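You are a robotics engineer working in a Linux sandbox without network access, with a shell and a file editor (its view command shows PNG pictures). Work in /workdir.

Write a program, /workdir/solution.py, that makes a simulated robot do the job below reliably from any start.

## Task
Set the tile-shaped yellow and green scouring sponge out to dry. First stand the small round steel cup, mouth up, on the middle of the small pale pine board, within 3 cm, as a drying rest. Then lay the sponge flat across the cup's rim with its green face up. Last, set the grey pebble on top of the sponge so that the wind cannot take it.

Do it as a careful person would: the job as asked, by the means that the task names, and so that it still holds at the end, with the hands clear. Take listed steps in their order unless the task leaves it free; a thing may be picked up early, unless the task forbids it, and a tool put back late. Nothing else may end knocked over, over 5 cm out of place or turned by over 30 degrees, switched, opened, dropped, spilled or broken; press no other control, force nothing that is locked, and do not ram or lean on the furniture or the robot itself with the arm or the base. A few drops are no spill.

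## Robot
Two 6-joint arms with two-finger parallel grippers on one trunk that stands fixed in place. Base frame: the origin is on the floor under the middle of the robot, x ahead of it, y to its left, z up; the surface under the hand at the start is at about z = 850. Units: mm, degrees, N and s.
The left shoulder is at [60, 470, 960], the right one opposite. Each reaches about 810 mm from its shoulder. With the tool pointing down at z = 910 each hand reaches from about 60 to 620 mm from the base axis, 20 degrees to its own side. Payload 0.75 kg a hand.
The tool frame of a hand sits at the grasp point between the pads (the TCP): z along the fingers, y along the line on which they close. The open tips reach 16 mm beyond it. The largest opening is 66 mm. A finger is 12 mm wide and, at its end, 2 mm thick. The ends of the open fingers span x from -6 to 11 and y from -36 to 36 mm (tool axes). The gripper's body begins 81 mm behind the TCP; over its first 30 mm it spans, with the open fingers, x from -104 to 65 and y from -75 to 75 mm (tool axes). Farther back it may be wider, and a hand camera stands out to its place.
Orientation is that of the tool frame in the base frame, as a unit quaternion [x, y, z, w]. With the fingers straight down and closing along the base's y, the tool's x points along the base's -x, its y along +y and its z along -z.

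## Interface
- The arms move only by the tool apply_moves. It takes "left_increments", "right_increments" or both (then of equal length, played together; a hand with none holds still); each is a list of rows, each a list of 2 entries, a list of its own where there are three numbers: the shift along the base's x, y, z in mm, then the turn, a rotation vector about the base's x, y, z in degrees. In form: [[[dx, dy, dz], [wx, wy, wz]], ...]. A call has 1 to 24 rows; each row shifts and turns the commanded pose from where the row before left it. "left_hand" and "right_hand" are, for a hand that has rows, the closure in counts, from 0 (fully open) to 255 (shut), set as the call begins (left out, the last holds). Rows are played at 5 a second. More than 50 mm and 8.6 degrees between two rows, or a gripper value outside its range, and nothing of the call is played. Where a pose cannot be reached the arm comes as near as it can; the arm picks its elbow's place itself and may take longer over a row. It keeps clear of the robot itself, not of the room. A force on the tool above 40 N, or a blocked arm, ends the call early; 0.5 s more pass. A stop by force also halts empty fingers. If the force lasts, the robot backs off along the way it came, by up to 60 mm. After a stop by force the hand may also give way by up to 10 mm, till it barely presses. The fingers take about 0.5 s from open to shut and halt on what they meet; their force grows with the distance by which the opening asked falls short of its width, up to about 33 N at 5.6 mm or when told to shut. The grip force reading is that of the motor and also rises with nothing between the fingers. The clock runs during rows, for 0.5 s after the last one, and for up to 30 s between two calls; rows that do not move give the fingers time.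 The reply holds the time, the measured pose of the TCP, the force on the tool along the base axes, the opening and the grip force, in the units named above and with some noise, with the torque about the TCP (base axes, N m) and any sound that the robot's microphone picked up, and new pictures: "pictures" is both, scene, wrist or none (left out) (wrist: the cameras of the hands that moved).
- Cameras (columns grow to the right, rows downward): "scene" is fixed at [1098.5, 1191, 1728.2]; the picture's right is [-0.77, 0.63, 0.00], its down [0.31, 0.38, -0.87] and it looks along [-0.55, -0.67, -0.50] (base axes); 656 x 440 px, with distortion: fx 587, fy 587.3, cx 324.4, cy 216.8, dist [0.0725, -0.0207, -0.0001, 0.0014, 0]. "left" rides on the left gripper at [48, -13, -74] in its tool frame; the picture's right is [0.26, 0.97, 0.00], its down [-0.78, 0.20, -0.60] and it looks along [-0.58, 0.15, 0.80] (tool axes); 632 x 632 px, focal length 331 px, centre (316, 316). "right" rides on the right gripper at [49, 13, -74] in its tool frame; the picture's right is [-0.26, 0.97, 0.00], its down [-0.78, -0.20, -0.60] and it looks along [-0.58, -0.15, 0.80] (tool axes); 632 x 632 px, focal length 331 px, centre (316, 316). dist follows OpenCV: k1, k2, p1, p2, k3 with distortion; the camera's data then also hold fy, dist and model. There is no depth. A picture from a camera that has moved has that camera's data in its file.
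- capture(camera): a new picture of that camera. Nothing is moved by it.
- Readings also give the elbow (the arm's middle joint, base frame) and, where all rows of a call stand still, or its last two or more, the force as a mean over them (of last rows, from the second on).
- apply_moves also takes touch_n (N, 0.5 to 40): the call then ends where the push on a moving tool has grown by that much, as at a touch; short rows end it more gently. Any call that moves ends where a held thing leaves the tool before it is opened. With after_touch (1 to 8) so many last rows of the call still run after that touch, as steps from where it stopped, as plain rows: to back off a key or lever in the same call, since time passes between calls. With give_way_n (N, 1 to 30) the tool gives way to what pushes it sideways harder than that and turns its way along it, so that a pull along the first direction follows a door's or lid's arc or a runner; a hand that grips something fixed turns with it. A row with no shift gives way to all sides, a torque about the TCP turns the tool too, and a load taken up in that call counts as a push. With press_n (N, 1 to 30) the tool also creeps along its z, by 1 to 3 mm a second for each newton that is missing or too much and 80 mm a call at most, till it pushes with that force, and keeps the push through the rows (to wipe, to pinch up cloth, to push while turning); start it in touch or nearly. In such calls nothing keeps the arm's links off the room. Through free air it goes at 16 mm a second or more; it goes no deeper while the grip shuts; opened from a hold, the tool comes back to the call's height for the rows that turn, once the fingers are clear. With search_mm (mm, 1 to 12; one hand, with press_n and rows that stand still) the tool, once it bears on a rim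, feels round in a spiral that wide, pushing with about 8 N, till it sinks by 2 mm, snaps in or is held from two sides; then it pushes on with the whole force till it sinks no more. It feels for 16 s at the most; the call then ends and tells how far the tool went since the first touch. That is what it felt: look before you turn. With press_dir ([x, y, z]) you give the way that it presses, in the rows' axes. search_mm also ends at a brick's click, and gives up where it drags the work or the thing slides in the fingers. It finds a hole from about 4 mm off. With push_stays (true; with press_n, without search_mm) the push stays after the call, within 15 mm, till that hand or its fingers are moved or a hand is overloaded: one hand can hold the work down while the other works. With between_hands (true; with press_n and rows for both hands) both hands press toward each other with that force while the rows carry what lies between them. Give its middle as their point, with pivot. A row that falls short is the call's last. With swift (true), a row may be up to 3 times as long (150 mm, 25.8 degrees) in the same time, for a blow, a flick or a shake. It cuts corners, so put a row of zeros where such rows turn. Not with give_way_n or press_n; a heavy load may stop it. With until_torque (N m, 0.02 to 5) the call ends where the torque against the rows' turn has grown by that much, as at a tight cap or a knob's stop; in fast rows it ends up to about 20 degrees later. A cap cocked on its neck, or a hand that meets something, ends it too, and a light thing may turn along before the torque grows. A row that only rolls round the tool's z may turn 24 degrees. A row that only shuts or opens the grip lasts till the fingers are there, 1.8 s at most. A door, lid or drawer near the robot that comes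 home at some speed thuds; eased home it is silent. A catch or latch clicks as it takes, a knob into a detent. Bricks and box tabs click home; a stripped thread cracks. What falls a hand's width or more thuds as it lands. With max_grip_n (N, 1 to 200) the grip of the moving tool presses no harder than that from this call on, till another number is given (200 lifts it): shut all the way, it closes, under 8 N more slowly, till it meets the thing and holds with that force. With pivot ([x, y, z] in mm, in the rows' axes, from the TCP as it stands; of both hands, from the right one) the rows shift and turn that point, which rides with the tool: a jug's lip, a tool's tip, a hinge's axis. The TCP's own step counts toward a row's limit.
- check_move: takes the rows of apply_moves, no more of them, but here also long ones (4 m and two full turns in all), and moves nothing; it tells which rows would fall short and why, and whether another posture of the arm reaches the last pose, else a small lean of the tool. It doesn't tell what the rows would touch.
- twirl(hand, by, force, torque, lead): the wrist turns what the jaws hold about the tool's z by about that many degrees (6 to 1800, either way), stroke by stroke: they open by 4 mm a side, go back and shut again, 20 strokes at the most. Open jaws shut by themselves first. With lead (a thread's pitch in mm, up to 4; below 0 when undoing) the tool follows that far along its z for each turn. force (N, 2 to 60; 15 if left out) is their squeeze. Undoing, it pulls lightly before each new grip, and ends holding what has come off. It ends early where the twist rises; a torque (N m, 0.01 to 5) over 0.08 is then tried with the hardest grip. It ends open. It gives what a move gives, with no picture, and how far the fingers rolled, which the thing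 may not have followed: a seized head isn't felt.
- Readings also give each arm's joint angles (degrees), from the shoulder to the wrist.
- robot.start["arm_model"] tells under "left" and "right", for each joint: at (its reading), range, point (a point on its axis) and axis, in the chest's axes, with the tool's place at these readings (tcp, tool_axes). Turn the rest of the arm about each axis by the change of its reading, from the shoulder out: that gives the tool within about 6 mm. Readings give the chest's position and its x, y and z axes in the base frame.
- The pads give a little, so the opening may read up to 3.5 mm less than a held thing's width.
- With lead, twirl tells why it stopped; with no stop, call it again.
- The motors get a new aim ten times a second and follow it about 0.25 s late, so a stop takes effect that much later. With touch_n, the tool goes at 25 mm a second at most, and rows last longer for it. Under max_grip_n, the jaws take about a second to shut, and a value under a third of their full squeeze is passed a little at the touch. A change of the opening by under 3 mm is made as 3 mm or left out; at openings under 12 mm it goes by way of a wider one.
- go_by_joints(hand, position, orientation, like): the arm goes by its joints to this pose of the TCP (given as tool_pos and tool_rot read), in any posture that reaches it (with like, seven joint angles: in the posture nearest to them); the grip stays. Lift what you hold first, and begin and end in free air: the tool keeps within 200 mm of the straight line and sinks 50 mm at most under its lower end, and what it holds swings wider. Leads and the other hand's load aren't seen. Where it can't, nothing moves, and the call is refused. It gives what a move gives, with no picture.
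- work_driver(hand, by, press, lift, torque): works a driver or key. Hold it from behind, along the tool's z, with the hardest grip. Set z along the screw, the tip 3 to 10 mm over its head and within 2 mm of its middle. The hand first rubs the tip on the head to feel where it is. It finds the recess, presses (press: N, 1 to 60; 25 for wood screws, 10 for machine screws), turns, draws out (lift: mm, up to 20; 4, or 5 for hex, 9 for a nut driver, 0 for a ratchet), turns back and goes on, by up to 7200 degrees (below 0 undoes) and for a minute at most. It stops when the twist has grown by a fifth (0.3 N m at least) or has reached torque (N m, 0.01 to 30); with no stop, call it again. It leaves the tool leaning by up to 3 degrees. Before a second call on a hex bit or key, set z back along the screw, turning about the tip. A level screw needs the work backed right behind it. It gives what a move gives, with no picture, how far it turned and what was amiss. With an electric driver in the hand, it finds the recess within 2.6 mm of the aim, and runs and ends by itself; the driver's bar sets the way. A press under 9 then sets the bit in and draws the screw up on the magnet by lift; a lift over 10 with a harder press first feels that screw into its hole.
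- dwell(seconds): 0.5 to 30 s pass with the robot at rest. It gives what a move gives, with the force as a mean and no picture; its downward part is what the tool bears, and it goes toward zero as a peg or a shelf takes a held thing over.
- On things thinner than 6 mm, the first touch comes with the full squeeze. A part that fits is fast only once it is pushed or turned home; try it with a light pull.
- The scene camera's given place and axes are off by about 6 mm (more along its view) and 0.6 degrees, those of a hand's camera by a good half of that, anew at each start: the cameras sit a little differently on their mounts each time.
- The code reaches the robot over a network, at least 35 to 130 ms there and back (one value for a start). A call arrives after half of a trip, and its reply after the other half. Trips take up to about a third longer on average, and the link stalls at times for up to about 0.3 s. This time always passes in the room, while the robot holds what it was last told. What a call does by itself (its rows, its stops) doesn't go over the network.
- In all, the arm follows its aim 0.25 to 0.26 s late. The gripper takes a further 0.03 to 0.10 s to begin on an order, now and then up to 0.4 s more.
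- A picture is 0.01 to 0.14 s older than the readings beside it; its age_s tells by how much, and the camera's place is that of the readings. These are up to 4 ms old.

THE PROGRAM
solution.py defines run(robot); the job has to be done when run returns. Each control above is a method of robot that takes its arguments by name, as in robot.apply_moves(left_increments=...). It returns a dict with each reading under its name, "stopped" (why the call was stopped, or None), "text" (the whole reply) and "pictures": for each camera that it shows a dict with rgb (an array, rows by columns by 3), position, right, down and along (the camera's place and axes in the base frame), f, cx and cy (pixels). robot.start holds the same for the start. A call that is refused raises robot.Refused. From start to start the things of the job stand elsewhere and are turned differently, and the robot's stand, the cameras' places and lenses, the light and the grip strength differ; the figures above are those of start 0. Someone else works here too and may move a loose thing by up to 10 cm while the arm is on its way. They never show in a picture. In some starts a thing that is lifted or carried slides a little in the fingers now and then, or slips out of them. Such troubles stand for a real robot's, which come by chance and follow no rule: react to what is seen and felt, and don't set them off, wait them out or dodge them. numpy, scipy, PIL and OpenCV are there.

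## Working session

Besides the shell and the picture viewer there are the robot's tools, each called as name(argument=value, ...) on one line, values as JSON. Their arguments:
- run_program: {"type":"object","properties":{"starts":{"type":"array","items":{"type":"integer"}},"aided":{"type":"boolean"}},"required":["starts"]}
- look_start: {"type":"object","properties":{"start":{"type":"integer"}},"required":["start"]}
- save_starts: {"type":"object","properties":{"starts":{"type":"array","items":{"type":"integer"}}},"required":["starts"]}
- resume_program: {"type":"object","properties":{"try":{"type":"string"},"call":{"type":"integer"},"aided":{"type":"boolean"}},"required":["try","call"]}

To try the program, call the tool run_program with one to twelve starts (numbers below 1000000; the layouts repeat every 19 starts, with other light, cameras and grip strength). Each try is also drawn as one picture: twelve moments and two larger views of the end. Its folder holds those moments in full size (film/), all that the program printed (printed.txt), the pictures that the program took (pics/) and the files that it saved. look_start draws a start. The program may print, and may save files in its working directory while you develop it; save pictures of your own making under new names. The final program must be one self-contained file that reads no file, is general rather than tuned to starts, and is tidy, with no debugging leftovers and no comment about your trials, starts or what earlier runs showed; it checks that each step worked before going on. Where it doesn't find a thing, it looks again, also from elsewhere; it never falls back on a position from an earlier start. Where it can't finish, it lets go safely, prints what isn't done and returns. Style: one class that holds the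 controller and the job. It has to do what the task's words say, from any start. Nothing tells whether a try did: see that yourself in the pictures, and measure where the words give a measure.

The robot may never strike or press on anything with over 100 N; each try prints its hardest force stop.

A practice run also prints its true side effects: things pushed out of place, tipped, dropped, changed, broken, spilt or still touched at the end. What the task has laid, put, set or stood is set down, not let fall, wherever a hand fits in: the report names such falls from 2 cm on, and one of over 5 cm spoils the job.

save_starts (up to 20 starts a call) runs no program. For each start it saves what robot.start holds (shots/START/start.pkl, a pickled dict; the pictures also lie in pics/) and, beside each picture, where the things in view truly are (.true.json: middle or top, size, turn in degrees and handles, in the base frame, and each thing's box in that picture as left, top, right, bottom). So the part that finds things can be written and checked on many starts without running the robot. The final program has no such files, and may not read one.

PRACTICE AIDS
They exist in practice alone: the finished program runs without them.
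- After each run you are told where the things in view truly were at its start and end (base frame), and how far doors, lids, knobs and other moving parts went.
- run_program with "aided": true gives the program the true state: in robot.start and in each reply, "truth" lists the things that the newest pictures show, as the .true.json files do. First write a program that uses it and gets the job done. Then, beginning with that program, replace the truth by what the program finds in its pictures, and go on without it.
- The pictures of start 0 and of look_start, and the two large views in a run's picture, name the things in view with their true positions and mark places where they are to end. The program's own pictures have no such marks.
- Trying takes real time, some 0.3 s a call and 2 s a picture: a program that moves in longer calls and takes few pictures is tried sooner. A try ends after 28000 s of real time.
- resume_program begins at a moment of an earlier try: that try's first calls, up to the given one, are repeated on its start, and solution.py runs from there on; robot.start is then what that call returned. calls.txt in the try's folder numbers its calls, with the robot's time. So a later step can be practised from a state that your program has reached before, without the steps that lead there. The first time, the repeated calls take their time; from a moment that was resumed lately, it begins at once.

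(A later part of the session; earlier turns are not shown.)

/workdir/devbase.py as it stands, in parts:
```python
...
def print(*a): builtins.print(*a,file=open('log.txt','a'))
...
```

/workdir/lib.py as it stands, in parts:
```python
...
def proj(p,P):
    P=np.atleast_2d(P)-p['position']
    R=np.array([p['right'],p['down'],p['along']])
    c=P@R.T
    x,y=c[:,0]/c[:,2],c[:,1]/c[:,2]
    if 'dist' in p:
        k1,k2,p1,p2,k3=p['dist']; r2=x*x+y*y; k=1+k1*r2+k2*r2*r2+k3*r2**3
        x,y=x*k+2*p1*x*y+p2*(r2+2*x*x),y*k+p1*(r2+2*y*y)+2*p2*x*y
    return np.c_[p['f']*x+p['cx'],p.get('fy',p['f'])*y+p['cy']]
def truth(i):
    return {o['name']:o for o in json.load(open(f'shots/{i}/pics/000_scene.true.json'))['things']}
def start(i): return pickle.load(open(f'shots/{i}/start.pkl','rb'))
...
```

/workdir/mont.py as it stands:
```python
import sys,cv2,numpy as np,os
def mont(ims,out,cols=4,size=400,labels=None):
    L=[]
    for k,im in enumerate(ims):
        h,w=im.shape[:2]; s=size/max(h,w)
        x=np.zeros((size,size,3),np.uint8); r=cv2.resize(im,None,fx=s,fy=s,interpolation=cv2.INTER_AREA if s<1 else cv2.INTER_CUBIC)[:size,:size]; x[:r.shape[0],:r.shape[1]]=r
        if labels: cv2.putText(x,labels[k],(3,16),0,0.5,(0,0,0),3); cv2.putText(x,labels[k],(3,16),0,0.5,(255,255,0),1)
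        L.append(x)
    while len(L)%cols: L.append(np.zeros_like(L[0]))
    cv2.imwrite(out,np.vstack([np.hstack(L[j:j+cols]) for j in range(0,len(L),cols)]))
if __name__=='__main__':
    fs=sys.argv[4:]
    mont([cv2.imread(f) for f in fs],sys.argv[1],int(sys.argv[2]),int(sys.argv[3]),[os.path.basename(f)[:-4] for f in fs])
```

View /workdir/pics/a.png

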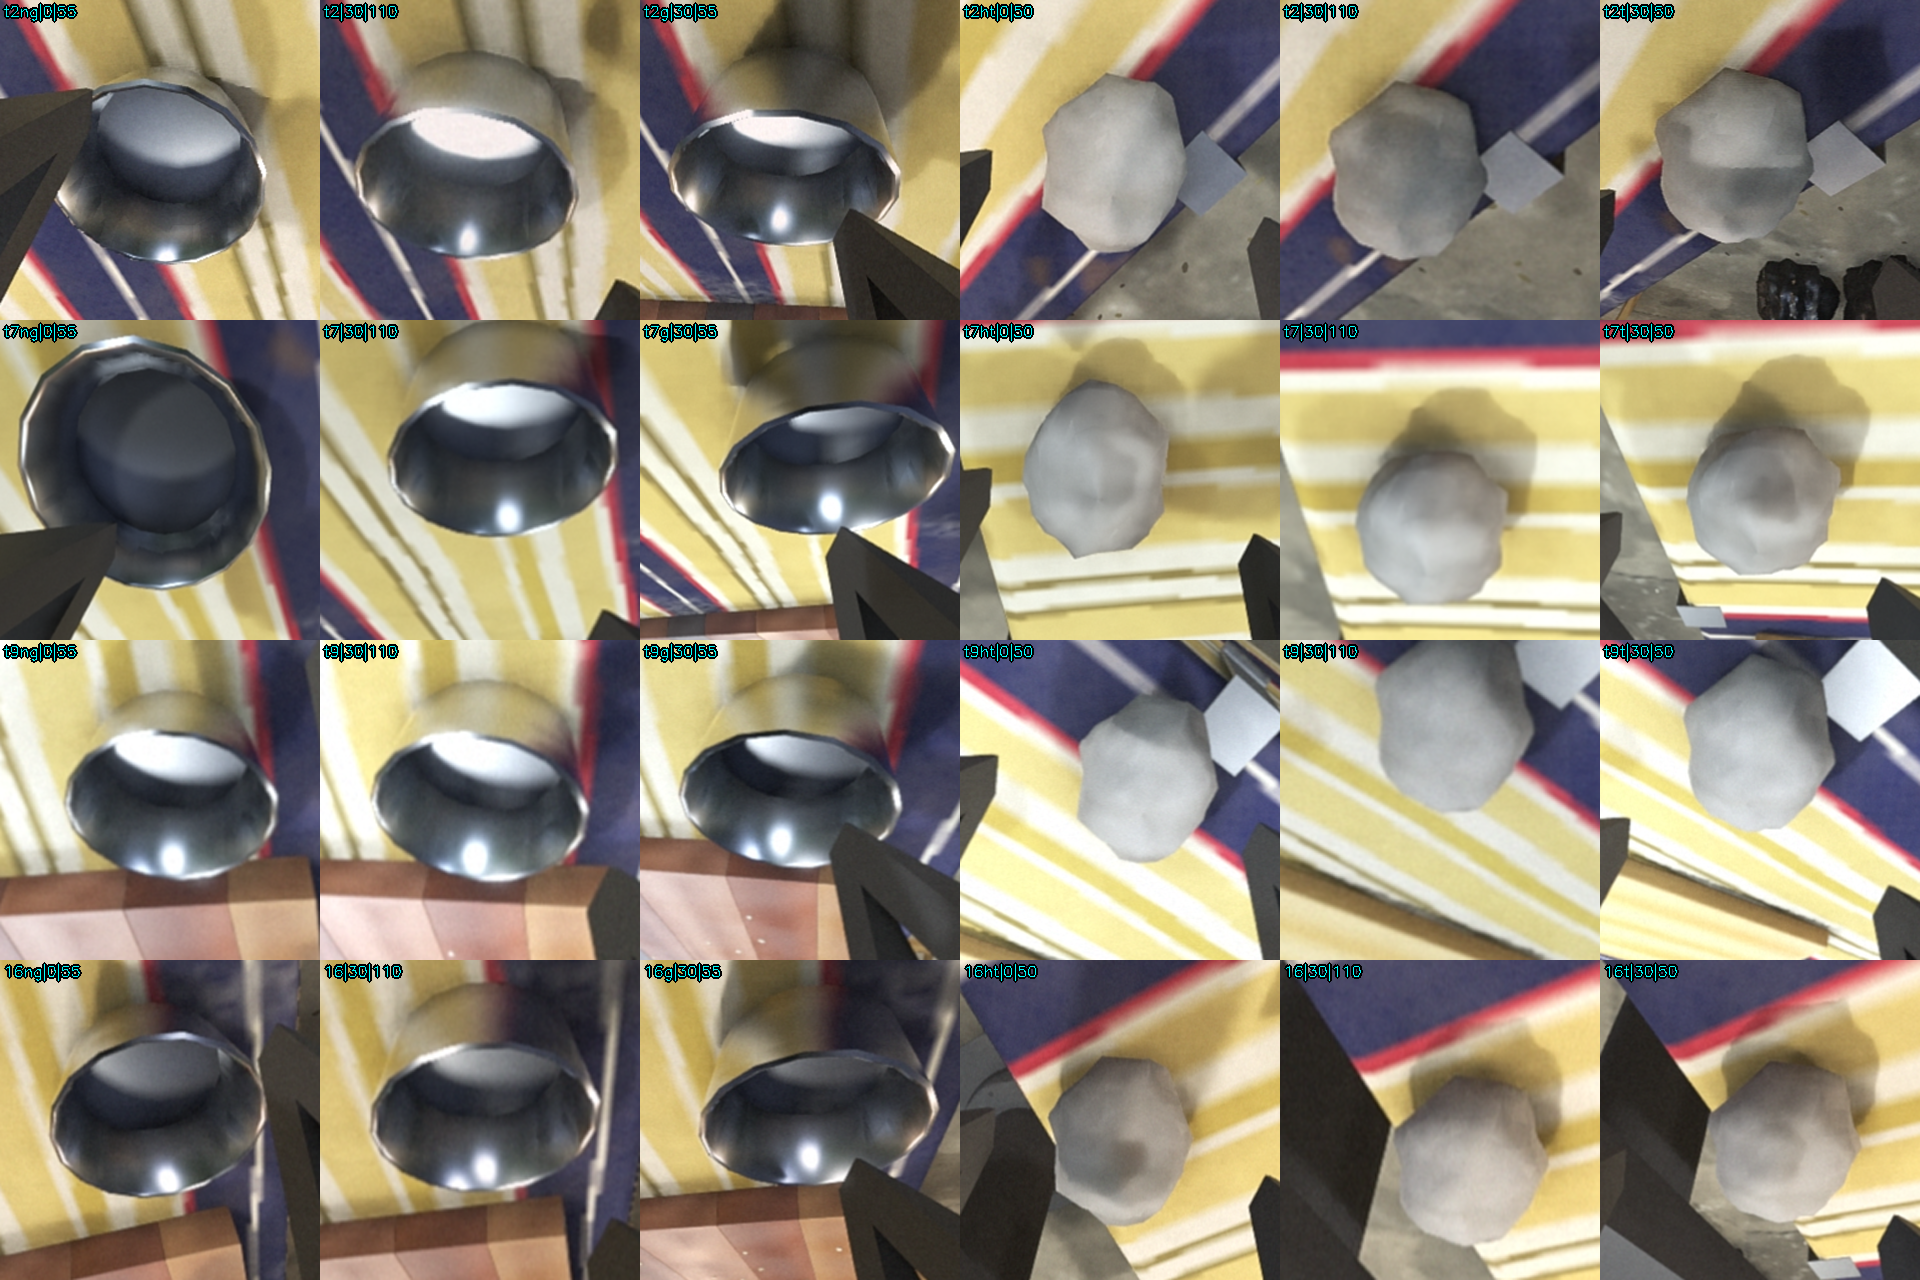

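```bash
cd /workdir; cat > vis.py <<'E'
"""Stand the steel cup on the pine board, lay the sponge across it and weigh it down with the pebble.

Lengths are in mm and angles in degrees, in the base frame unless a name says otherwise.
"""
from itertools import product
from types import SimpleNamespace

import cv2
import numpy as np
from scipy.ndimage import gaussian_filter1d, maximum_filter
from scipy.optimize import least_squares
from scipy.spatial.transform import Rotation

UP = np.array([0.0, 0.0, 1.0])
TABLE_Z = 850.0
WORK_AREA = ((240.0, 800.0), (-520.0, 460.0))

BOARD = np.array([260.0, 190.0, 15.0])
SPONGE = np.array([90.0, 60.0, 30.0])
GREEN_LAYER = 7.7
RIM_RADIUS = 35.0
PEBBLE_AXES = np.array([25.0, 21.0, 17.5])

# A thing's place is the middle of the cup's rim, of the sponge's green face, or of the pebble.
PLACE_HEIGHT = {"cup": 31.0, "sponge": 30.0, "pebble": 17.5}


# ---------------------------------------------------------------- geometry

def unit(vectors):
    return vectors / (np.linalg.norm(vectors, axis=-1, keepdims=True) + 1e-9)


def turn(rotvec):
    return Rotation.from_rotvec(rotvec, degrees=True).as_matrix()


def rotvec_of(matrix):
    return Rotation.from_matrix(matrix).as_rotvec(degrees=True)


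def way(heading):
    return np.array([np.cos(np.radians(heading)), np.sin(np.radians(heading)), 0.0])


def heading_of(vector):
    return np.degrees(np.arctan2(vector[1], vector[0]))


def apart(a, b):
    """Distance in plan."""
    return np.linalg.norm((a - b)[..., :2], axis=-1)


def grid(xs, ys, zs):
    return np.stack(np.meshgrid(xs, ys, zs, indexing="ij"), -1).astype(float)


def thing(place, axes=np.eye(3), score=0.0):
    """A thing's pose: its place, and as columns its long, short and upward axes."""
    return SimpleNamespace(place=np.array(place, float), axes=axes, score=score)


# ---------------------------------------------------------------- pictures

def make_view(picture, place=None, axes=None):
    """A picture with its camera and its colours as brightness, redness and yellowness."""
    red, green, blue = np.log(cv2.GaussianBlur(picture["rgb"].astype(np.float32), (0, 0), 0.7) + 12).transpose(2, 0, 1)
    return SimpleNamespace(
        colour=np.dstack([(red + green + blue) / 3, red - green, green - blue]),
        free=np.ones(red.shape, np.float32),
        place=np.array(picture["position"], float) if place is None else place,
        axes=np.array([picture["right"], picture["down"], picture["along"]], float) if axes is None else axes,
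        focal=np.array([picture["f"], picture.get("fy", picture["f"])], float),
        centre=np.array([picture["cx"], picture["cy"]], float),
        dist=picture.get("dist", np.zeros(5)))


def project(view, points):
    local = (points - view.place) @ view.axes.T
    x, y = np.moveaxis(local[..., :2] / np.maximum(local[..., 2:], 1.0), -1, 0)
    if np.any(view.dist):
        k1, k2, p1, p2, k3 = view.dist
        r2 = np.minimum(x * x + y * y, 1.5)
        radial = 1 + r2 * (k1 + r2 * (k2 + r2 * k3))
        x, y = (x * radial + 2 * p1 * x * y + p2 * (r2 + 2 * x * x),
                y * radial + 2 * p2 * x * y + p1 * (r2 + 2 * y * y))
    return np.stack([x, y], -1) * view.focal + view.centre


def sample(image, pixels):
    """The image's values between its pixels; zero outside."""
    count, channels = pixels.size // 2, image.shape[2:]
    block = np.resize(np.clip(pixels, -9, 9999).astype(np.float32), (count // 1024 + 1, 1024, 2))
    values = cv2.remap(image, block, None, cv2.INTER_LINEAR)
    return values.reshape(-1, *channels)[:count].reshape(*pixels.shape[:-1], *channels)


def pixels_per_mm(view, place):
    return view.focal[0] / max((place - view.place) @ view.axes[2], 40.0)


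def loop_normals(loop):
    """Unit normals of closed curves, pointing outward."""
    along = np.roll(loop, -1, -2) - np.roll(loop, 1, -2)
    normals = unit(np.stack([along[..., 1], -along[..., 0]], -1))
    outward = (normals * (loop - loop.mean(-2, keepdims=True))).sum((-1, -2), keepdims=True)
    return normals * np.sign(outward)


def hide(view, points, margin):
    """Mark the part of the picture that a convex body covers."""
    hull = cv2.convexHull(np.clip(project(view, points), -3000, 3000).astype(np.int32))
    cv2.fillConvexPoly(view.free, hull, 0.0)
    cv2.polylines(view.free, [hull], True, 0.0, 2 * margin)


# ---------------------------------------------------------------- the board

def find_board(view):
    """Match the board's outline against the wood-coloured part of the work area."""
    cell, border = 3.0, 24.0
    cells = grid(np.arange(*WORK_AREA[0], cell), np.arange(*WORK_AREA[1], cell), [TABLE_Z + BOARD[2] / 2])[:, :, 0]
    _, redness, yellowness = sample(view.colour, project(view, cells)).transpose(2, 0, 1)
    yellow = yellowness > 0.22
    if yellow.mean() < 0.03:
        return None
    low, high = np.percentile(redness[yellow], [20, 75])
    wood = np.clip((redness - low) / (high - low + 1e-3), 0, 1) * yellow * (redness < high + 0.12)
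    wood = wood.astype(np.float32)
    span = np.arange(-64, 65) * cell
    offsets = grid(span, span, [0])[:, :, 0]
    best = thing(np.zeros(3), score=0.4)
    for yaw in range(0, 180, 2):
        axes = turn(UP * yaw)
        beyond = (np.abs(offsets @ axes) - BOARD / 2)[..., :2].max(-1)
        inside, edge, outside = beyond < 0, (beyond < 0) & (beyond > -border), (beyond > 0) & (beyond < border)
        kernel = (inside / inside.sum() + edge / edge.sum()) / 2 - outside / outside.sum()
        scores = cv2.filter2D(wood, -1, kernel.astype(np.float32), borderType=cv2.BORDER_CONSTANT)
        if scores.max() > best.score:
            best = thing(cells[np.unravel_index(scores.argmax(), scores.shape)] + UP * BOARD[2] / 2, axes, scores.max())
    return best if best.place.any() else None


# ---------------------------------------------------------------- the cup and the pebble

def outline(kind, places, axes, eye, count):
    """Points on the cup's rim, or on the pebble's outline as seen from the eye."""
    angles = np.linspace(0, 2 * np.pi, count, endpoint=False)[:, None]
    places = places[..., None, :]
    if kind == "cup":
        return places + RIM_RADIUS * (np.cos(angles) * axes[:, 0] + np.sin(angles) * axes[:, 1])
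    shape = axes * PEBBLE_AXES
    to_eye = (eye - places) @ np.linalg.inv(shape).T
    near = 1 / np.maximum((to_eye ** 2).sum(-1, keepdims=True), 1.5)
    across = unit(np.cross(to_eye, [0.01, 0.0, 1.0]))
    circle = np.cos(angles) * across + np.sin(angles) * np.cross(unit(to_eye), across)
    return places + (to_eye * near + circle * np.sqrt(1 - near)) @ shape.T


def edge_field(view, blur):
    """Edge direction (as a doubled angle) times a strength that levels off at one."""
    smooth = cv2.GaussianBlur(view.colour * np.float32([0.6, 1.5, 1.2]), (0, 0), blur)
    dy, dx = (g * blur for g in np.gradient(smooth, axis=(0, 1)))
    energy = (dx * dx + dy * dy).sum(2)
    weight = view.free / (energy + 0.025 ** 2)
    return np.dstack([(dx * dx - dy * dy).sum(2) * weight, 2 * (dx * dy).sum(2) * weight, view.free]).astype(np.float32)


def round_scores(view, field, kind, places):
    """How much each place looks like the thing: an edge all round, and bare steel or stone within."""
    loop = project(view, outline(kind, places, np.eye(3), view.place, 32))
    nx, ny = np.moveaxis(loop_normals(loop), -1, 0)
    cos2, sin2, free = np.moveaxis(sample(field, loop), -1, 0)
    edge = (cos2 * (nx * nx - ny * ny) + sin2 * 2 * nx * ny).sum(-1) / np.maximum(free.sum(-1), 26)
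    middle = loop.mean(-2, keepdims=True)
    within = middle + np.concatenate([0.7 * (loop[..., ::2, :] - middle), 0.3 * (loop[..., ::4, :] - middle)], -2)
    bright, redness, yellowness = np.moveaxis(sample(view.colour, within), -1, 0)
    seen = sample(view.free, within) > 0.99
    grey = (np.abs(redness - 0.02) < 0.16) & (yellowness < 0.2) & (yellowness > -0.3)
    share = lambda mask: (mask & seen).sum(-1) / np.maximum(seen.sum(-1), 12)
    if kind == "cup":
        return edge * share(grey) * np.minimum(1, 0.3 + 2 * share(bright < 4.6))
    level = np.median(bright, -1, keepdims=True)
    return edge * share(grey & (yellowness > -0.1) & (np.abs(bright - level) < 0.4) & (bright > 4.1) & (bright < 5.5))


def round_candidates(view, kind, places, count):
    """The best separate matches on a grid of places."""
    blur = max(0.6, 2.2 * pixels_per_mm(view, places.reshape(-1, 3).mean(0)))
    field = edge_field(view, blur)
    scores = np.array([round_scores(view, field, kind, row) for row in places])
    peaks = np.argwhere((scores == maximum_filter(scores, 11)) & (scores > 0.1))
    found = [thing(places[tuple(at)], score=scores[tuple(at)]) for at in peaks]
    return sorted(found, key=lambda each: -each.score)[:count]
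E
cat > t1.py <<'E'
from lib import *
from vis import *
import time
np.set_printoptions(suppress=True,linewidth=200,precision=0)
for i in range(20):
    s=start(i); T=truth(i); v=make_view(s['pictures']['scene']); t=time.time()
    b=find_board(v); e=b.place-T['pine board']['centre']
    o=f"{i} board {e[:2]} {(heading_of(b.axes[:,0])-T['pine board']['yaw'])%180-90:.0f} {b.score:.2f}"
    for k,n in(('cup','pastry ring'),('pebble','cloth weight')):
        c=round_candidates(v,k,grid(np.arange(*WORK_AREA[0],3),np.arange(*WORK_AREA[1],3),[850+PLACE_HEIGHT[k]]),3)
        o+=' | '+' '.join(f"{(x.place-T[n]['centre']-e)[:2]}{x.score:.2f}" for x in c)
    print(o,round(time.time()-t,1))
E
python3 t1.py
```

```text
0 board [ 116. -422.] -40 0.61 | [-106.  430.]0.64 [  74. -134.]0.42 [-139.  490.]0.39 | [-105.  431.]0.41 [  36. -109.]0.38 [-189.  392.]0.34 1.9
1 board [11.  4.] 0 0.69 | [2. 2.]0.70 [-409. -736.]0.44 [-409. -505.]0.41 | [3. 3.]0.61 [-180.  204.]0.44 [ 297. -192.]0.37 1.7
2 board [-1.  5.] 1 0.56 | [ -2. -10.]0.73 [-314.   74.]0.39 [-317.   23.]0.37 | [ 0. -8.]0.65 [-150. -578.]0.47 [ 324. -215.]0.42 1.6
3 board [-10.   3.] -1 0.51 | [ 6. -1.]0.61 [-231.  128.]0.31 [-231.   71.]0.31 | [7. 2.]0.56 [ -89. -214.]0.47 [-89. -49.]0.43 1.7
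4 board [9. 0.] 0 0.50 | [-8.  0.]0.73 [-320. -204.]0.34 [-275. -168.]0.32 | [-7. -4.]0.56 [ 293. -181.]0.46 [-169. -115.]0.41 1.7
5 board [12. 31.] -1 0.53 | [-10. -14.]0.68 [122. 229.]0.34 [-235.  265.]0.34 | [-10. -13.]0.57 [209. 215.]0.43 [254. 218.]0.40 1.6
6 board [4. 8.] 1 0.58 | [-2. -8.]0.77 [ -11. -734.]0.34 [  28. -635.]0.31 | [-2. -8.]0.64 [ 208. -674.]0.44 [ 340. -149.]0.38 1.8
7 board [  3. -14.] -1 0.55 | [-7.  5.]0.61 [-289.  140.]0.44 [-289.  -34.]0.43 | [-9.  4.]0.55 [ 384. -143.]0.38 [-57.   1.]0.32 1.6
8 board [  0. -11.] 0 0.67 | [0. 2.]0.73 [12. 29.]0.43 [-219.  -37.]0.37 | [158.  18.]0.65 [-7. -3.]0.44 [ 398. -198.]0.41 1.8
9 board [ 2. 11.] 1 0.53 | [-4.  9.]0.75 [-364. -327.]0.30 [-388. -240.]0.29 | [-8. 13.]0.54 [ 355. -200.]0.45 [-122. -392.]0.37 1.6
10 board [3. 5.] 0 0.58 | [-1. -2.]0.68 [ 182. -164.]0.34 [59. 37.]0.32 | [ -3. -11.]0.51 [315. 262.]0.41 [  66. -560.]0.35 1.6
11 board [ -1. -26.] -0 0.61 | [5. 6.]0.68 [  14. -381.]0.39 [-232.   24.]0.37 | [5. 3.]0.55 [ -13. -639.]0.36 [161. -21.]0.36 1.8
12 board [23. 22.] -2 0.41 | [ -1. -13.]0.75 [-223.  179.]0.39 [-223.  137.]0.37 | [  3. -15.]0.67 [ 321. -642.]0.45 [ 366. -636.]0.45 1.6
13 board [  7. -13.] -2 0.63 | [7. 5.]0.64 [-308. -511.]0.36 [-293.  170.]0.34 | [7. 5.]0.60 [ 394. -133.]0.35 [ 115. -559.]0.31 1.5
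14 board [1. 9.] 1 0.43 | [-5. -2.]0.74 [-242. -665.]0.46 [-242. -428.]0.37 | [-6. -5.]0.62 [ 225. -338.]0.46 [ -63. -242.]0.40 1.6
15 board [-7.  3.] -1 0.53 | [7. 4.]0.63 [  58. -242.]0.41 [-203.   46.]0.37 | [9. 0.]0.41 [234. 180.]0.36 [  60. -555.]0.34 1.6
16 board [  3. -12.] 0 0.57 | [1. 3.]0.70 [-353. -690.]0.45 [-353. -321.]0.44 | [0. 0.]0.65 [ 414. -156.]0.41 [ 84. 216.]0.35 1.7
17 board [13.  1.] -2 0.48 | [-2.  2.]0.71 [-230. -268.]0.38 [-338. -634.]0.36 | [-3.  2.]0.67 [ 351. -133.]0.46 [-150.  224.]0.41 1.7
18 board [ 4. -1.] -1 0.65 | [-2. -2.]0.75 [-329.   79.]0.35 [-359.   10.]0.33 | [-4. -5.]0.75 [215. 178.]0.42 [ -40. -128.]0.40 1.7
19 board [-4. 16.] 0 0.67 | [-4. -5.]0.72 [20. 22.]0.33 [ 143. -353.]0.32 | [-3. -7.]0.45 [ -90. -148.]0.42 [ -90. -400.]0.39 1.9
```

```bash
cd /workdir; cat > t2.py <<'E'
from lib import *
from vis import *
np.set_printoptions(suppress=True,linewidth=200,precision=2)
ims=[]
for i in range(20):
    s=start(i); T=truth(i); v=make_view(s['pictures']['scene']); b=T['pine board']
    P=grid(np.arange(-70,70,4),np.arange(-100,100,4),[8]).reshape(-1,3)@turn(UP*b['yaw']).T+b['centre']
    c=sample(v.colour,project(v,P))
    G=grid(np.arange(390,700,4),np.arange(-350,280,4),[850]).reshape(-1,3); G=G[apart(G,np.array(b['centre']))>180]
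    g=sample(v.colour,project(v,G)); y=g[(g[:,2]>.3)&(g[:,1]>-.05)]; w=g[(g[:,0]>np.percentile(g[:,0],85))]
    pb=round_candidates(v,'pebble',grid(np.arange(-30,30,3),np.arange(-30,30,3),[0])+T['cloth weight']['centre'],1)[0]
    q=sample(v.colour,project(v,grid(np.arange(-9,10,3),np.arange(-9,10,3),[0]).reshape(-1,3)+pb.place))
    print(i,'board',np.median(c,0),np.percentile(c[:,1],[5,95]),'cloth',np.median(y,0),np.percentile(y[:,1],[5,95]),'white',np.median(w,0),'peb',np.median(q,0))
    cells=grid(np.arange(*WORK_AREA[0],3),np.arange(*WORK_AREA[1],3),[857])[:,:,0]; C=sample(v.colour,project(v,cells))
    if i%2==0: ims.append(np.clip((np.dstack([C[...,2]*.3,C[...,1]-.2*C[...,2],C[...,1]-.2*C[...,2]]))*900+60,0,255).astype(np.uint8))
cv2.imwrite('pics/a.png',np.vstack([np.hstack(ims[:5]),np.hstack(ims[5:])]))
E
python3 t2.py
```

```text
0 board [5.12 0.16 0.41] [0.1  0.24] cloth [5.18 0.1  0.37] [0.08 0.32] white [5.33 0.06 0.17] peb [5.04 0.06 0.08]
1 board [5.14 0.17 0.42] [0.12 0.24] cloth [5.19 0.12 0.48] [0.09 0.16] white [5.4  0.06 0.15] peb [5.15 0.07 0.11]
2 board [5.26 0.11 0.34] [0.06 0.17] cloth [5.35 0.06 0.35] [0.06 0.08] white [5.51 0.03 0.09] peb [5.33 0.   0.03]
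3 board [5.13 0.14 0.38] [0.08 0.21] cloth [5.24 0.08 0.4 ] [0.07 0.12] white [5.43 0.04 0.12] peb [5.2  0.02 0.06]
4 board [5.25 0.12 0.33] [0.07 0.18] cloth [5.35 0.07 0.34] [0.06 0.11] white [5.52 0.03 0.07] peb [5.35 0.03 0.02]
5 board [5.24 0.12 0.35] [0.08 0.2 ] cloth [5.19 0.07 0.36] [0.06 0.17] white [5.36 0.04 0.14] peb [5.1  0.01 0.03]
6 board [5.18 0.16 0.4 ] [0.11 0.24] cloth [5.19 0.1  0.43] [0.08 0.13] white [5.37 0.05 0.15] peb [5.14 0.04 0.07]
7 board [5.22 0.15 0.36] [0.1  0.26] cloth [5.2  0.11 0.42] [0.09 0.14] white [5.4  0.05 0.12] peb [5.21 0.05 0.07]
8 board [5.12 0.12 0.37] [0.07 0.18] cloth [5.26 0.06 0.38] [0.05 0.12] white [5.45 0.01 0.1 ] peb [ 5.23 -0.03  0.01]
9 board [5.33 0.1  0.29] [0.06 0.18] cloth [5.29 0.07 0.34] [0.05 0.1 ] white [5.47 0.03 0.08] peb [5.32 0.02 0.01]
10 board [5.1  0.16 0.43] [0.11 0.23] cloth [5.18 0.1  0.38] [0.08 0.15] white [5.34 0.06 0.17] peb [5.14 0.04 0.06]
11 board [5.16 0.1  0.37] [0.06 0.15] cloth [5.23 0.05 0.36] [0.04 0.13] white [5.38 0.02 0.16] peb [ 5.19 -0.02  0.04]
12 board [5.29 0.1  0.36] [0.07 0.15] cloth [5.26 0.07 0.4 ] [0.05 0.12] white [5.44 0.03 0.11] peb [5.17 0.03 0.08]
13 board [5.14 0.16 0.41] [0.09 0.23] cloth [5.28 0.09 0.42] [0.07 0.14] white [5.47 0.04 0.13] peb [5.26 0.04 0.06]
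14 board [5.31 0.12 0.33] [0.07 0.19] cloth [5.31 0.07 0.34] [0.06 0.11] white [5.48 0.03 0.07] peb [5.36 0.02 0.02]
15 board [5.24 0.1  0.37] [0.06 0.17] cloth [5.19 0.06 0.45] [0.04 0.11] white [5.37 0.02 0.17] peb [5.16 0.01 0.11]
16 board [5.12 0.12 0.37] [0.07 0.18] cloth [5.19 0.07 0.42] [0.05 0.11] white [5.39 0.02 0.12] peb [5.21 0.01 0.06]
17 board [5.36 0.14 0.35] [0.06 0.21] cloth [5.34 0.1  0.4 ] [0.08 0.14] white [5.52 0.03 0.1 ] peb [5.35 0.05 0.05]
18 board [5.09 0.13 0.4 ] [0.06 0.19] cloth [5.28 0.06 0.39] [0.04 0.08] white [5.48 0.01 0.1 ] peb [ 5.26 -0.02  0.03]
19 board [5.19 0.1  0.4 ] [0.05 0.18] cloth [5.18 0.04 0.43] [0.02 0.07] white [ 5.39 -0.01  0.14] peb [ 5.1  -0.02  0.08]
```

View /workdir/pics/a.png

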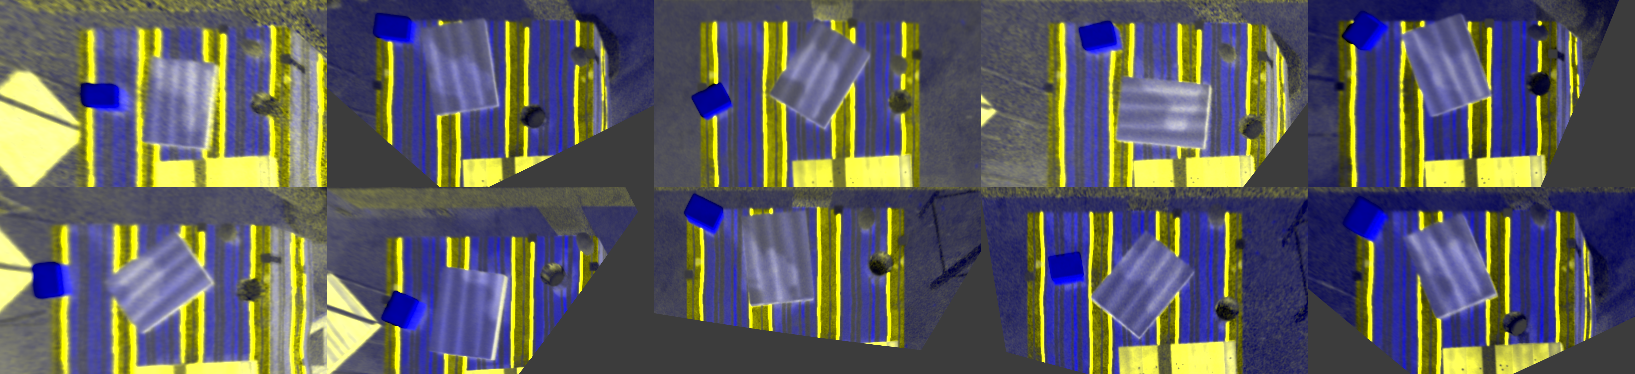

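```bash
cd /workdir; python3 - <<'E'
s=open('vis.py').read()
a=s.index("    _, redness, yellowness = sample(view.colour, project(view, cells))"); b=s.index("    span = np.arange(-64")
s=s[:a]+'''    bright, redness, yellowness = sample(view.colour, project(view, cells)).transpose(2, 0, 1)
    yellow = (yellowness > 0.17) & (bright > 4.5) & (redness > -0.05)
    if yellow.mean() < 0.03:
        return None
    hue = cv2.GaussianBlur(redness - 0.15 * yellowness, (0, 0), 1.0)
    hue -= np.percentile(hue[yellow], 20)
    wood = (np.clip((hue - 0.01) / 0.02, 0, 1) * (hue < 0.17) * yellow).astype(np.float32)
'''+s[b:]
a=s.index("def round_scores"); b=s.index("def round_candidates")
s=s[:a]+'''def round_scores(view, field, kind, places):
    """How much each place looks like the thing: an edge all round, bare steel or stone within, else without."""
    loop = project(view, outline(kind, places, np.eye(3), view.place, 32))
    nx, ny = np.moveaxis(loop_normals(loop), -1, 0)
    cos2, sin2, free = np.moveaxis(sample(field, loop), -1, 0)
    edge = (cos2 * (nx * nx - ny * ny) + sin2 * 2 * nx * ny).sum(-1) / np.maximum(free.sum(-1), 24)

    def ring(scale, step):
        middle = loop.mean(-2, keepdims=True)
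        pixels = middle + scale * (loop[..., ::step, :] - middle)
        return sample(view.colour, pixels), sample(view.free, pixels) > 0.99

    def share(mask, seen):
        return (mask & seen).sum(-1) / np.maximum(seen.sum(-1), 0.5 * seen.shape[-1])

    (near, near_seen), (core, core_seen), (beyond, beyond_seen) = ring(0.7, 2), ring(0.3, 4), ring(1.35, 2)
    within, seen = np.concatenate([near, core], -2), np.concatenate([near_seen, core_seen], -1)
    bright, redness, yellowness = np.moveaxis(within, -1, 0)
    grey = (np.abs(redness - 0.02) < 0.16) & (yellowness < 0.22) & (yellowness > -0.35)
    middle = np.median(within, -2, keepdims=True)
    coloured = share(np.abs(beyond - middle)[..., 1:].max(-1) > 0.12, beyond_seen)
    if kind == "cup":
        bare = share(grey, seen) * np.minimum(1, 0.3 + 2 * share(bright < 4.6, seen))
    else:
        bare = share(grey & (yellowness > -0.1) & (np.abs(bright - middle[..., 0]) < 0.45) & (bright > 4.1), seen)
    return edge * bare * np.minimum(1, 0.3 + 2 * coloured)


'''+s[b:]
s=s.replace("0.025 ** 2","0.035 ** 2")
open('vis.py','w').write(s)
E
python3 t1.py
```

```text
0 board [ 8. 10.] 0 0.74 | [ 2. -2.]0.60 [ 185. -563.]0.37 [-31.  58.]0.37 | [ 3. -1.]0.35 [ 147. -541.]0.32 [ 348. -538.]0.30 2.4
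1 board [14.  7.] 0 0.77 | [-1. -1.]0.68 [-262. -367.]0.35 [  41. -181.]0.33 | [0. 0.]0.57 [ 294. -195.]0.33 [  78. -405.]0.27 2.4
2 board [-4.  2.] -1 0.72 | [ 1. -7.]0.70 [  22. -250.]0.29 [-311.   77.]0.28 | [ 3. -5.]0.59 [ 189. -131.]0.53 [ 327. -212.]0.37 2.5
3 board [-10.   3.] -1 0.72 | [ 6. -1.]0.57 [ 114. -181.]0.26 [-129. -367.]0.24 | [7. 2.]0.51 [ 361. -181.]0.36 [ -86. -214.]0.33 2.1
4 board [3. 0.] 0 0.69 | [-2.  0.]0.70 [-266. -174.]0.26 [  28. -369.]0.22 | [-1. -4.]0.49 [ 299. -181.]0.39 [ 338. -178.]0.29 2.2
5 board [ 9. 28.] 1 0.72 | [ -7. -11.]0.64 [-232. -482.]0.33 [  92. -119.]0.32 | [ -4. -10.]0.53 [212. 218.]0.38 [257. 221.]0.35 2.1
6 board [ 1. -4.] 1 0.65 | [1. 4.]0.75 [  76. -371.]0.30 [-161. -170.]0.27 | [1. 4.]0.57 [232.  91.]0.36 [ 343. -137.]0.34 2.1
7 board [ -3. -14.] 1 0.72 | [-1.  5.]0.58 [ 215. -373.]0.33 [  71. -370.]0.33 | [-3.  4.]0.48 [ 390. -143.]0.30 [ 414. -143.]0.29 2.2
8 board [ -3. -11.] 0 0.81 | [3. 2.]0.71 [15. 29.]0.40 [66. 29.]0.31 | [161.  18.]0.49 [-4. -3.]0.37 [ 404. -198.]0.37 2.1
9 board [-1. 14.] 1 0.67 | [-1.  6.]0.72 [-385. -243.]0.29 [-361. -342.]0.23 | [-5. 10.]0.49 [ 358. -203.]0.38 [ 406. -200.]0.32 2.1
10 board [ 3. -1.] 0 0.67 | [-1.  4.]0.64 [ 182. -158.]0.32 [-157. -155.]0.31 | [-3. -5.]0.44 [315. 268.]0.37 [  66. -554.]0.32 2.1
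11 board [  2. -26.] -0 0.63 | [2. 6.]0.65 [  11. -381.]0.36 [-235.   24.]0.36 | [2. 3.]0.49 [158. -21.]0.36 [ -16. -639.]0.32 2.2
12 board [20.  7.] 0 0.58 | [2. 2.]0.72 [ 269. -280.]0.40 [ -46. -271.]0.37 | [6. 0.]0.62 [ 324. -627.]0.40 [ 369. -621.]0.35 2.0
13 board [  7. -10.] 0 0.74 | [7. 2.]0.62 [ 151. -145.]0.32 [-242.  -16.]0.25 | [7. 2.]0.55 [ 394. -136.]0.29 [ 115. -562.]0.28 2.1
14 board [-8.  9.] 3 0.61 | [ 4. -2.]0.73 [-236.   73.]0.33 [ 157. -347.]0.31 | [ 3. -5.]0.54 [ 234. -338.]0.48 [ -48. -245.]0.30 2.1
15 board [-1.  3.] -3 0.67 | [1. 4.]0.60 [  52. -242.]0.40 [-209.   46.]0.33 | [3. 0.]0.37 [228. 180.]0.31 [-108. -126.]0.30 2.1
16 board [ 0. -9.] 0 0.73 | [4. 0.]0.67 [-353.  -96.]0.34 [-353. -120.]0.34 | [ 3. -3.]0.56 [ 417. -159.]0.36 [ 462. -156.]0.30 2.1
17 board [10.  1.] 0 0.56 | [1. 2.]0.68 [ 151. -175.]0.34 [-164. -361.]0.25 | [0. 2.]0.60 [ 354. -133.]0.41 [ -96. -118.]0.25 2.1
18 board [ 1. -7.] -1 0.73 | [1. 4.]0.72 [  -5. -458.]0.33 [-326.   85.]0.32 | [-1.  1.]0.71 [335. -56.]0.37 [ 419. -146.]0.33 2.3
19 board [-7.  7.] 0 0.87 | [-1.  4.]0.69 [-196. -344.]0.34 [ 146. -344.]0.32 | [0. 2.]0.41 [ 366. -145.]0.34 [ -87. -139.]0.32 2.0
```

```bash
cd /workdir; cat > t3.py <<'E'
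from lib import *
from vis import *
ims=[];lb=[]
for i in(0,2,4,5,8,10,14,15,19,17):
    s=start(i); v=make_view(s['pictures']['scene'])
    for c in round_candidates(v,'pebble',grid(np.arange(*WORK_AREA[0],3),np.arange(*WORK_AREA[1],3),[867.5]),3):
        u=project(v,c.place); im=cv2.resize(cv2.getRectSubPix(s['pictures']['scene']['rgb'],(50,50),tuple(map(float,u)))[...,::-1],(300,300),interpolation=cv2.INTER_CUBIC)
        for p in project(v,outline('pebble',c.place,np.eye(3),v.place,16)): cv2.circle(im,tuple(((p-u)*6+150).astype(int)),2,(255,0,255),-1)
        ims.append(im); lb.append(f'{i} {c.score:.2f} {c.place[:2]}')
mont(ims,'pics/a.png',6,240,lb)
E
python3 t3.py
```

```text
(no output)
```

View /workdir/pics/a.png

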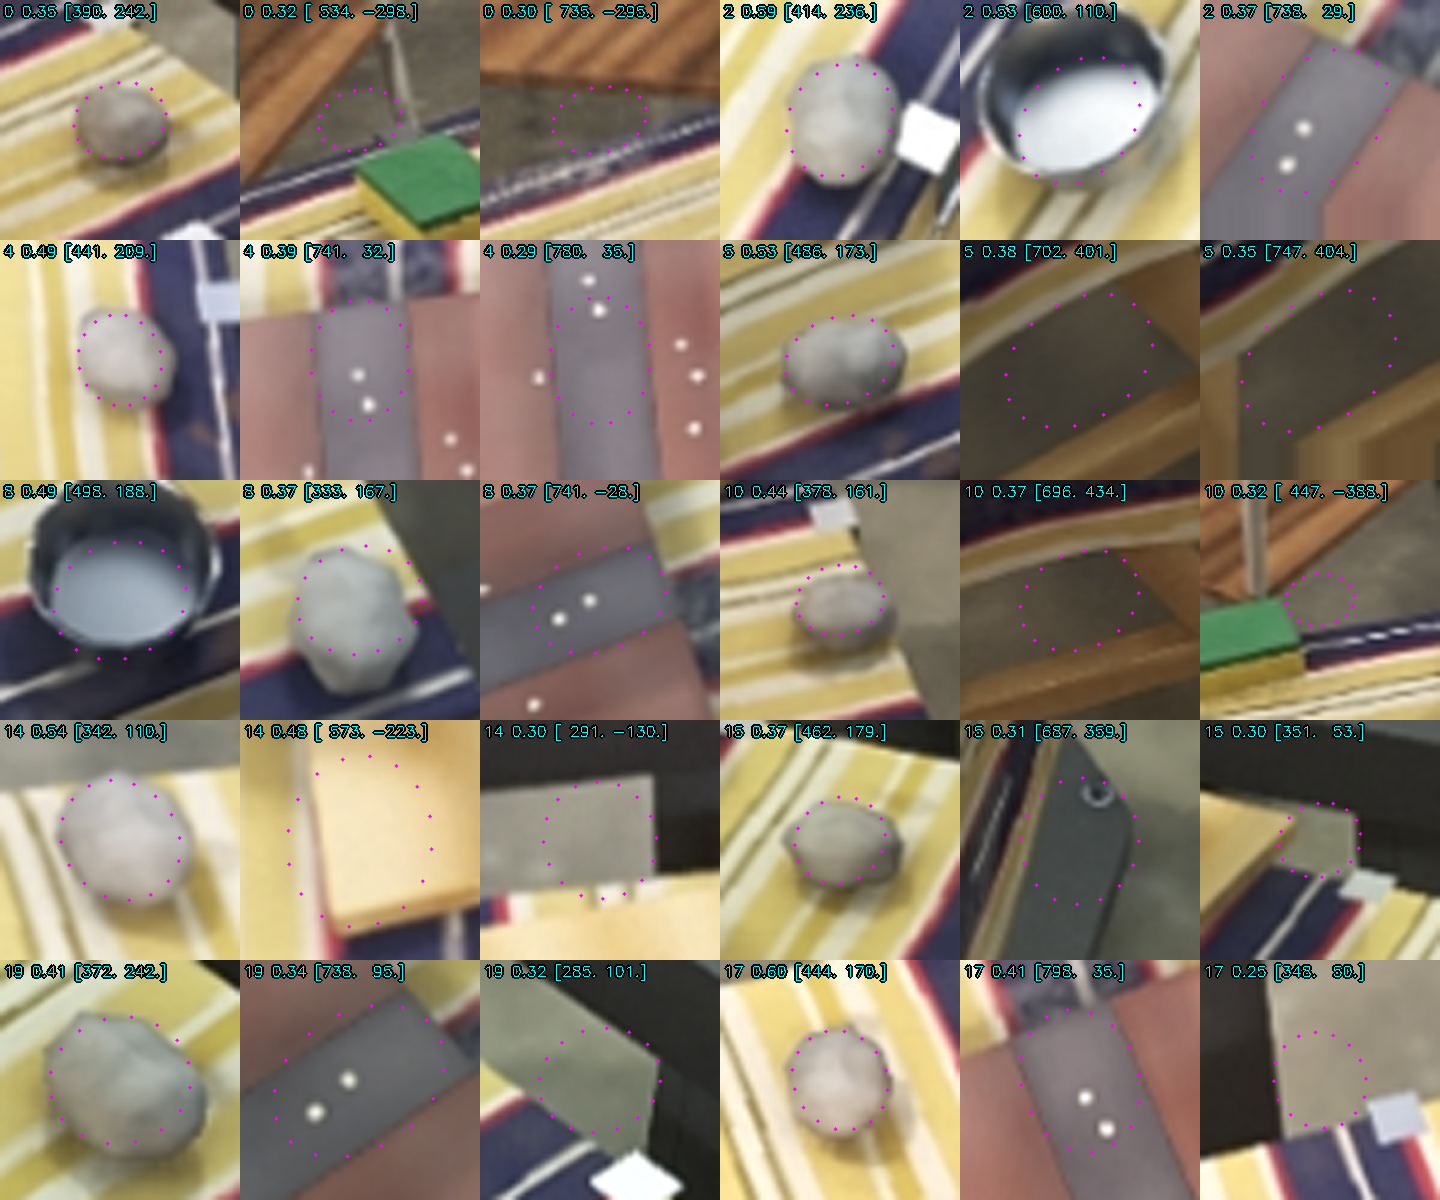

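```bash
cd /workdir; cat >> vis.py <<'E'


def edge_points(view, loop, reach, blur, weights):
    """The strongest colour edge across each point of a closed curve, and whether there is one."""
    normals = loop_normals(loop)
    step = max(0.25, blur / 3)
    offsets = np.arange(-reach - 3 * blur, reach + 3 * blur, step)
    pixels = loop[:, None] + normals[:, None] * offsets[:, None]
    change = gaussian_filter1d(sample(view.colour, pixels) * weights, blur / step, axis=1, order=1, mode="nearest")
    strength = np.linalg.norm(change, axis=2) * blur / step
    clear = minimum_filter1d(sample(view.free, pixels), int(4 * blur / step) | 1, axis=1) > 0.99
    strength *= clear * np.exp(-0.5 * (offsets / reach) ** 2) * (np.abs(offsets) <= reach)
    best, each = strength.argmax(1), np.arange(len(loop))
    return pixels[each, best], normals, (strength[each, best] > 0.02) & clear[:, len(offsets) // 2]


def fit_round(view, kind, guess, height_doubt, lean_doubt):
    """Fit the cup's rim or the pebble's outline, beginning at a near guess."""
    scale = pixels_per_mm(view, guess.place)
    weights = np.float32([0.6, 1.5, 1.5] if kind == "cup" else [0.35, 1.5, 1.5])
    doubts = np.array([30, 30, height_doubt, *([lean_doubt, lean_doubt, 1] if kind == "cup" else [1, 1, 60])])

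    def loop_at(change):
        return project(view, outline(kind, guess.place + change[:3], turn(change[3:]) @ guess.axes, view.place, 72))

    change = np.zeros(6)
    for reach in (6, 5, 4, 3, 3):
        points, normals, good = edge_points(view, loop_at(change), max(1.5, reach * scale), max(0.6, 0.6 * scale), weights)
        misfit = lambda change: ((loop_at(change) - points) * normals).sum(1)[good] / max(scale, 0.6)
        change = least_squares(lambda change: np.r_[misfit(change), 2 * change / doubts], change,
                               loss="cauchy", f_scale=reach / 3).x
    score = (np.abs(misfit(change)) < (1.3 if kind == "cup" else 2.2)).sum() / len(good)
    return thing(guess.place + change[:3], turn(change[3:]) @ guess.axes, score)
E
sed -i 's/import gaussian_filter1d, maximum_filter/import gaussian_filter1d, maximum_filter, minimum_filter1d/' vis.py
cat > t4.py <<'E'
from lib import *
import vis
from vis import *
np.set_printoptions(suppress=True,linewidth=200,precision=1)
A=[];ims=[]
for i in range(20):
    s=start(i); T=truth(i); v=make_view(s['pictures']['scene']); o=T['cloth weight']
    vis.PEBBLE_AXES[:]=[28,23,17.5]
    c=round_candidates(v,'pebble',grid(np.arange(-30,30,3),np.arange(-30,30,3),[0])+o['centre'],1)[0]
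    ax=turn(UP*o['yaw']); x=np.r_[0,0,28,23,17.5]
    def lp(x):
        vis.PEBBLE_AXES[:]=x[2:]; return project(v,outline('pebble',c.place+[x[0],x[1],0],ax,v.place,72))
    for reach in(3,2,2):
        p,n,g=edge_points(v,lp(x),reach,.6,np.float32([.35,1.5,1.5]))
        x=least_squares(lambda x:np.r_[((lp(x)-p)*n).sum(1)[g],(x[2:]-[28,23,17.5])/[4,4,.5]],x,loss='cauchy',f_scale=.7).x
    A.append(x[2:]); print(i,x[2:],o['size'],end='; ')
    u=project(v,c.place); im=cv2.resize(cv2.getRectSubPix(s['pictures']['scene']['rgb'],(50,50),tuple(map(float,u)))[...,::-1],(300,300),interpolation=cv2.INTER_CUBIC)
    for q in lp(x)[::3]: cv2.circle(im,tuple(((q-u)*6+150).astype(int)),2,(255,0,255),-1)
    ims.append(im)
print(np.median(A,0),np.std(A,0)); mont(ims,'pics/a.png',7,200)
E
python3 t4.py
```

```text
0 [31.6 21.4 17.5] [60.0, 50.0, 35.0]; 1 [28.3 25.1 17.4] [60.0, 50.0, 35.0]; 2 [29.6 23.9 17.5] [60.0, 50.0, 35.0]; 3 [29.1 26.1 17.4] [60.0, 50.0, 35.0]; 4 [29.9 27.3 17.5] [60.0, 50.0, 35.0]; 5 [27.8 25.6 17.6] [60.0, 50.0, 35.0]; 6 [26.9 24.8 17.5] [60.0, 50.0, 35.0]; 7 [27.7 23.5 17.5] [60.0, 50.0, 35.0]; 8 [29.  25.8 17.5] [60.0, 50.0, 35.0]; 9 [27.3 25.7 17.6] [60.0, 50.0, 35.0]; 10 [26.9 29.4 17.5] [60.0, 50.0, 35.0]; 11 [27.9 25.9 17.5] [60.0, 50.0, 35.0]; 12 [30.6 23.8 17.5] [60.0, 50.0, 35.0]; 13 [26.9 25.6 17.5] [60.0, 50.0, 35.0]; 14 [28.7 23.7 17.5] [60.0, 50.0, 35.0]; 15 [31.  21.5 17.6] [60.0, 50.0, 35.0]; 16 [29.4 23.7 17.5] [60.0, 50.0, 35.0]; 17 [27.3 23.3 17.5] [60.0, 50.0, 35.0]; 18 [29.2 23.8 17.6] [60.0, 50.0, 35.0]; 19 [27.7 24.4 17.5] [60.0, 50.0, 35.0]; [28.5 24.6 17.5] [1.4 1.8 0.1]
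```

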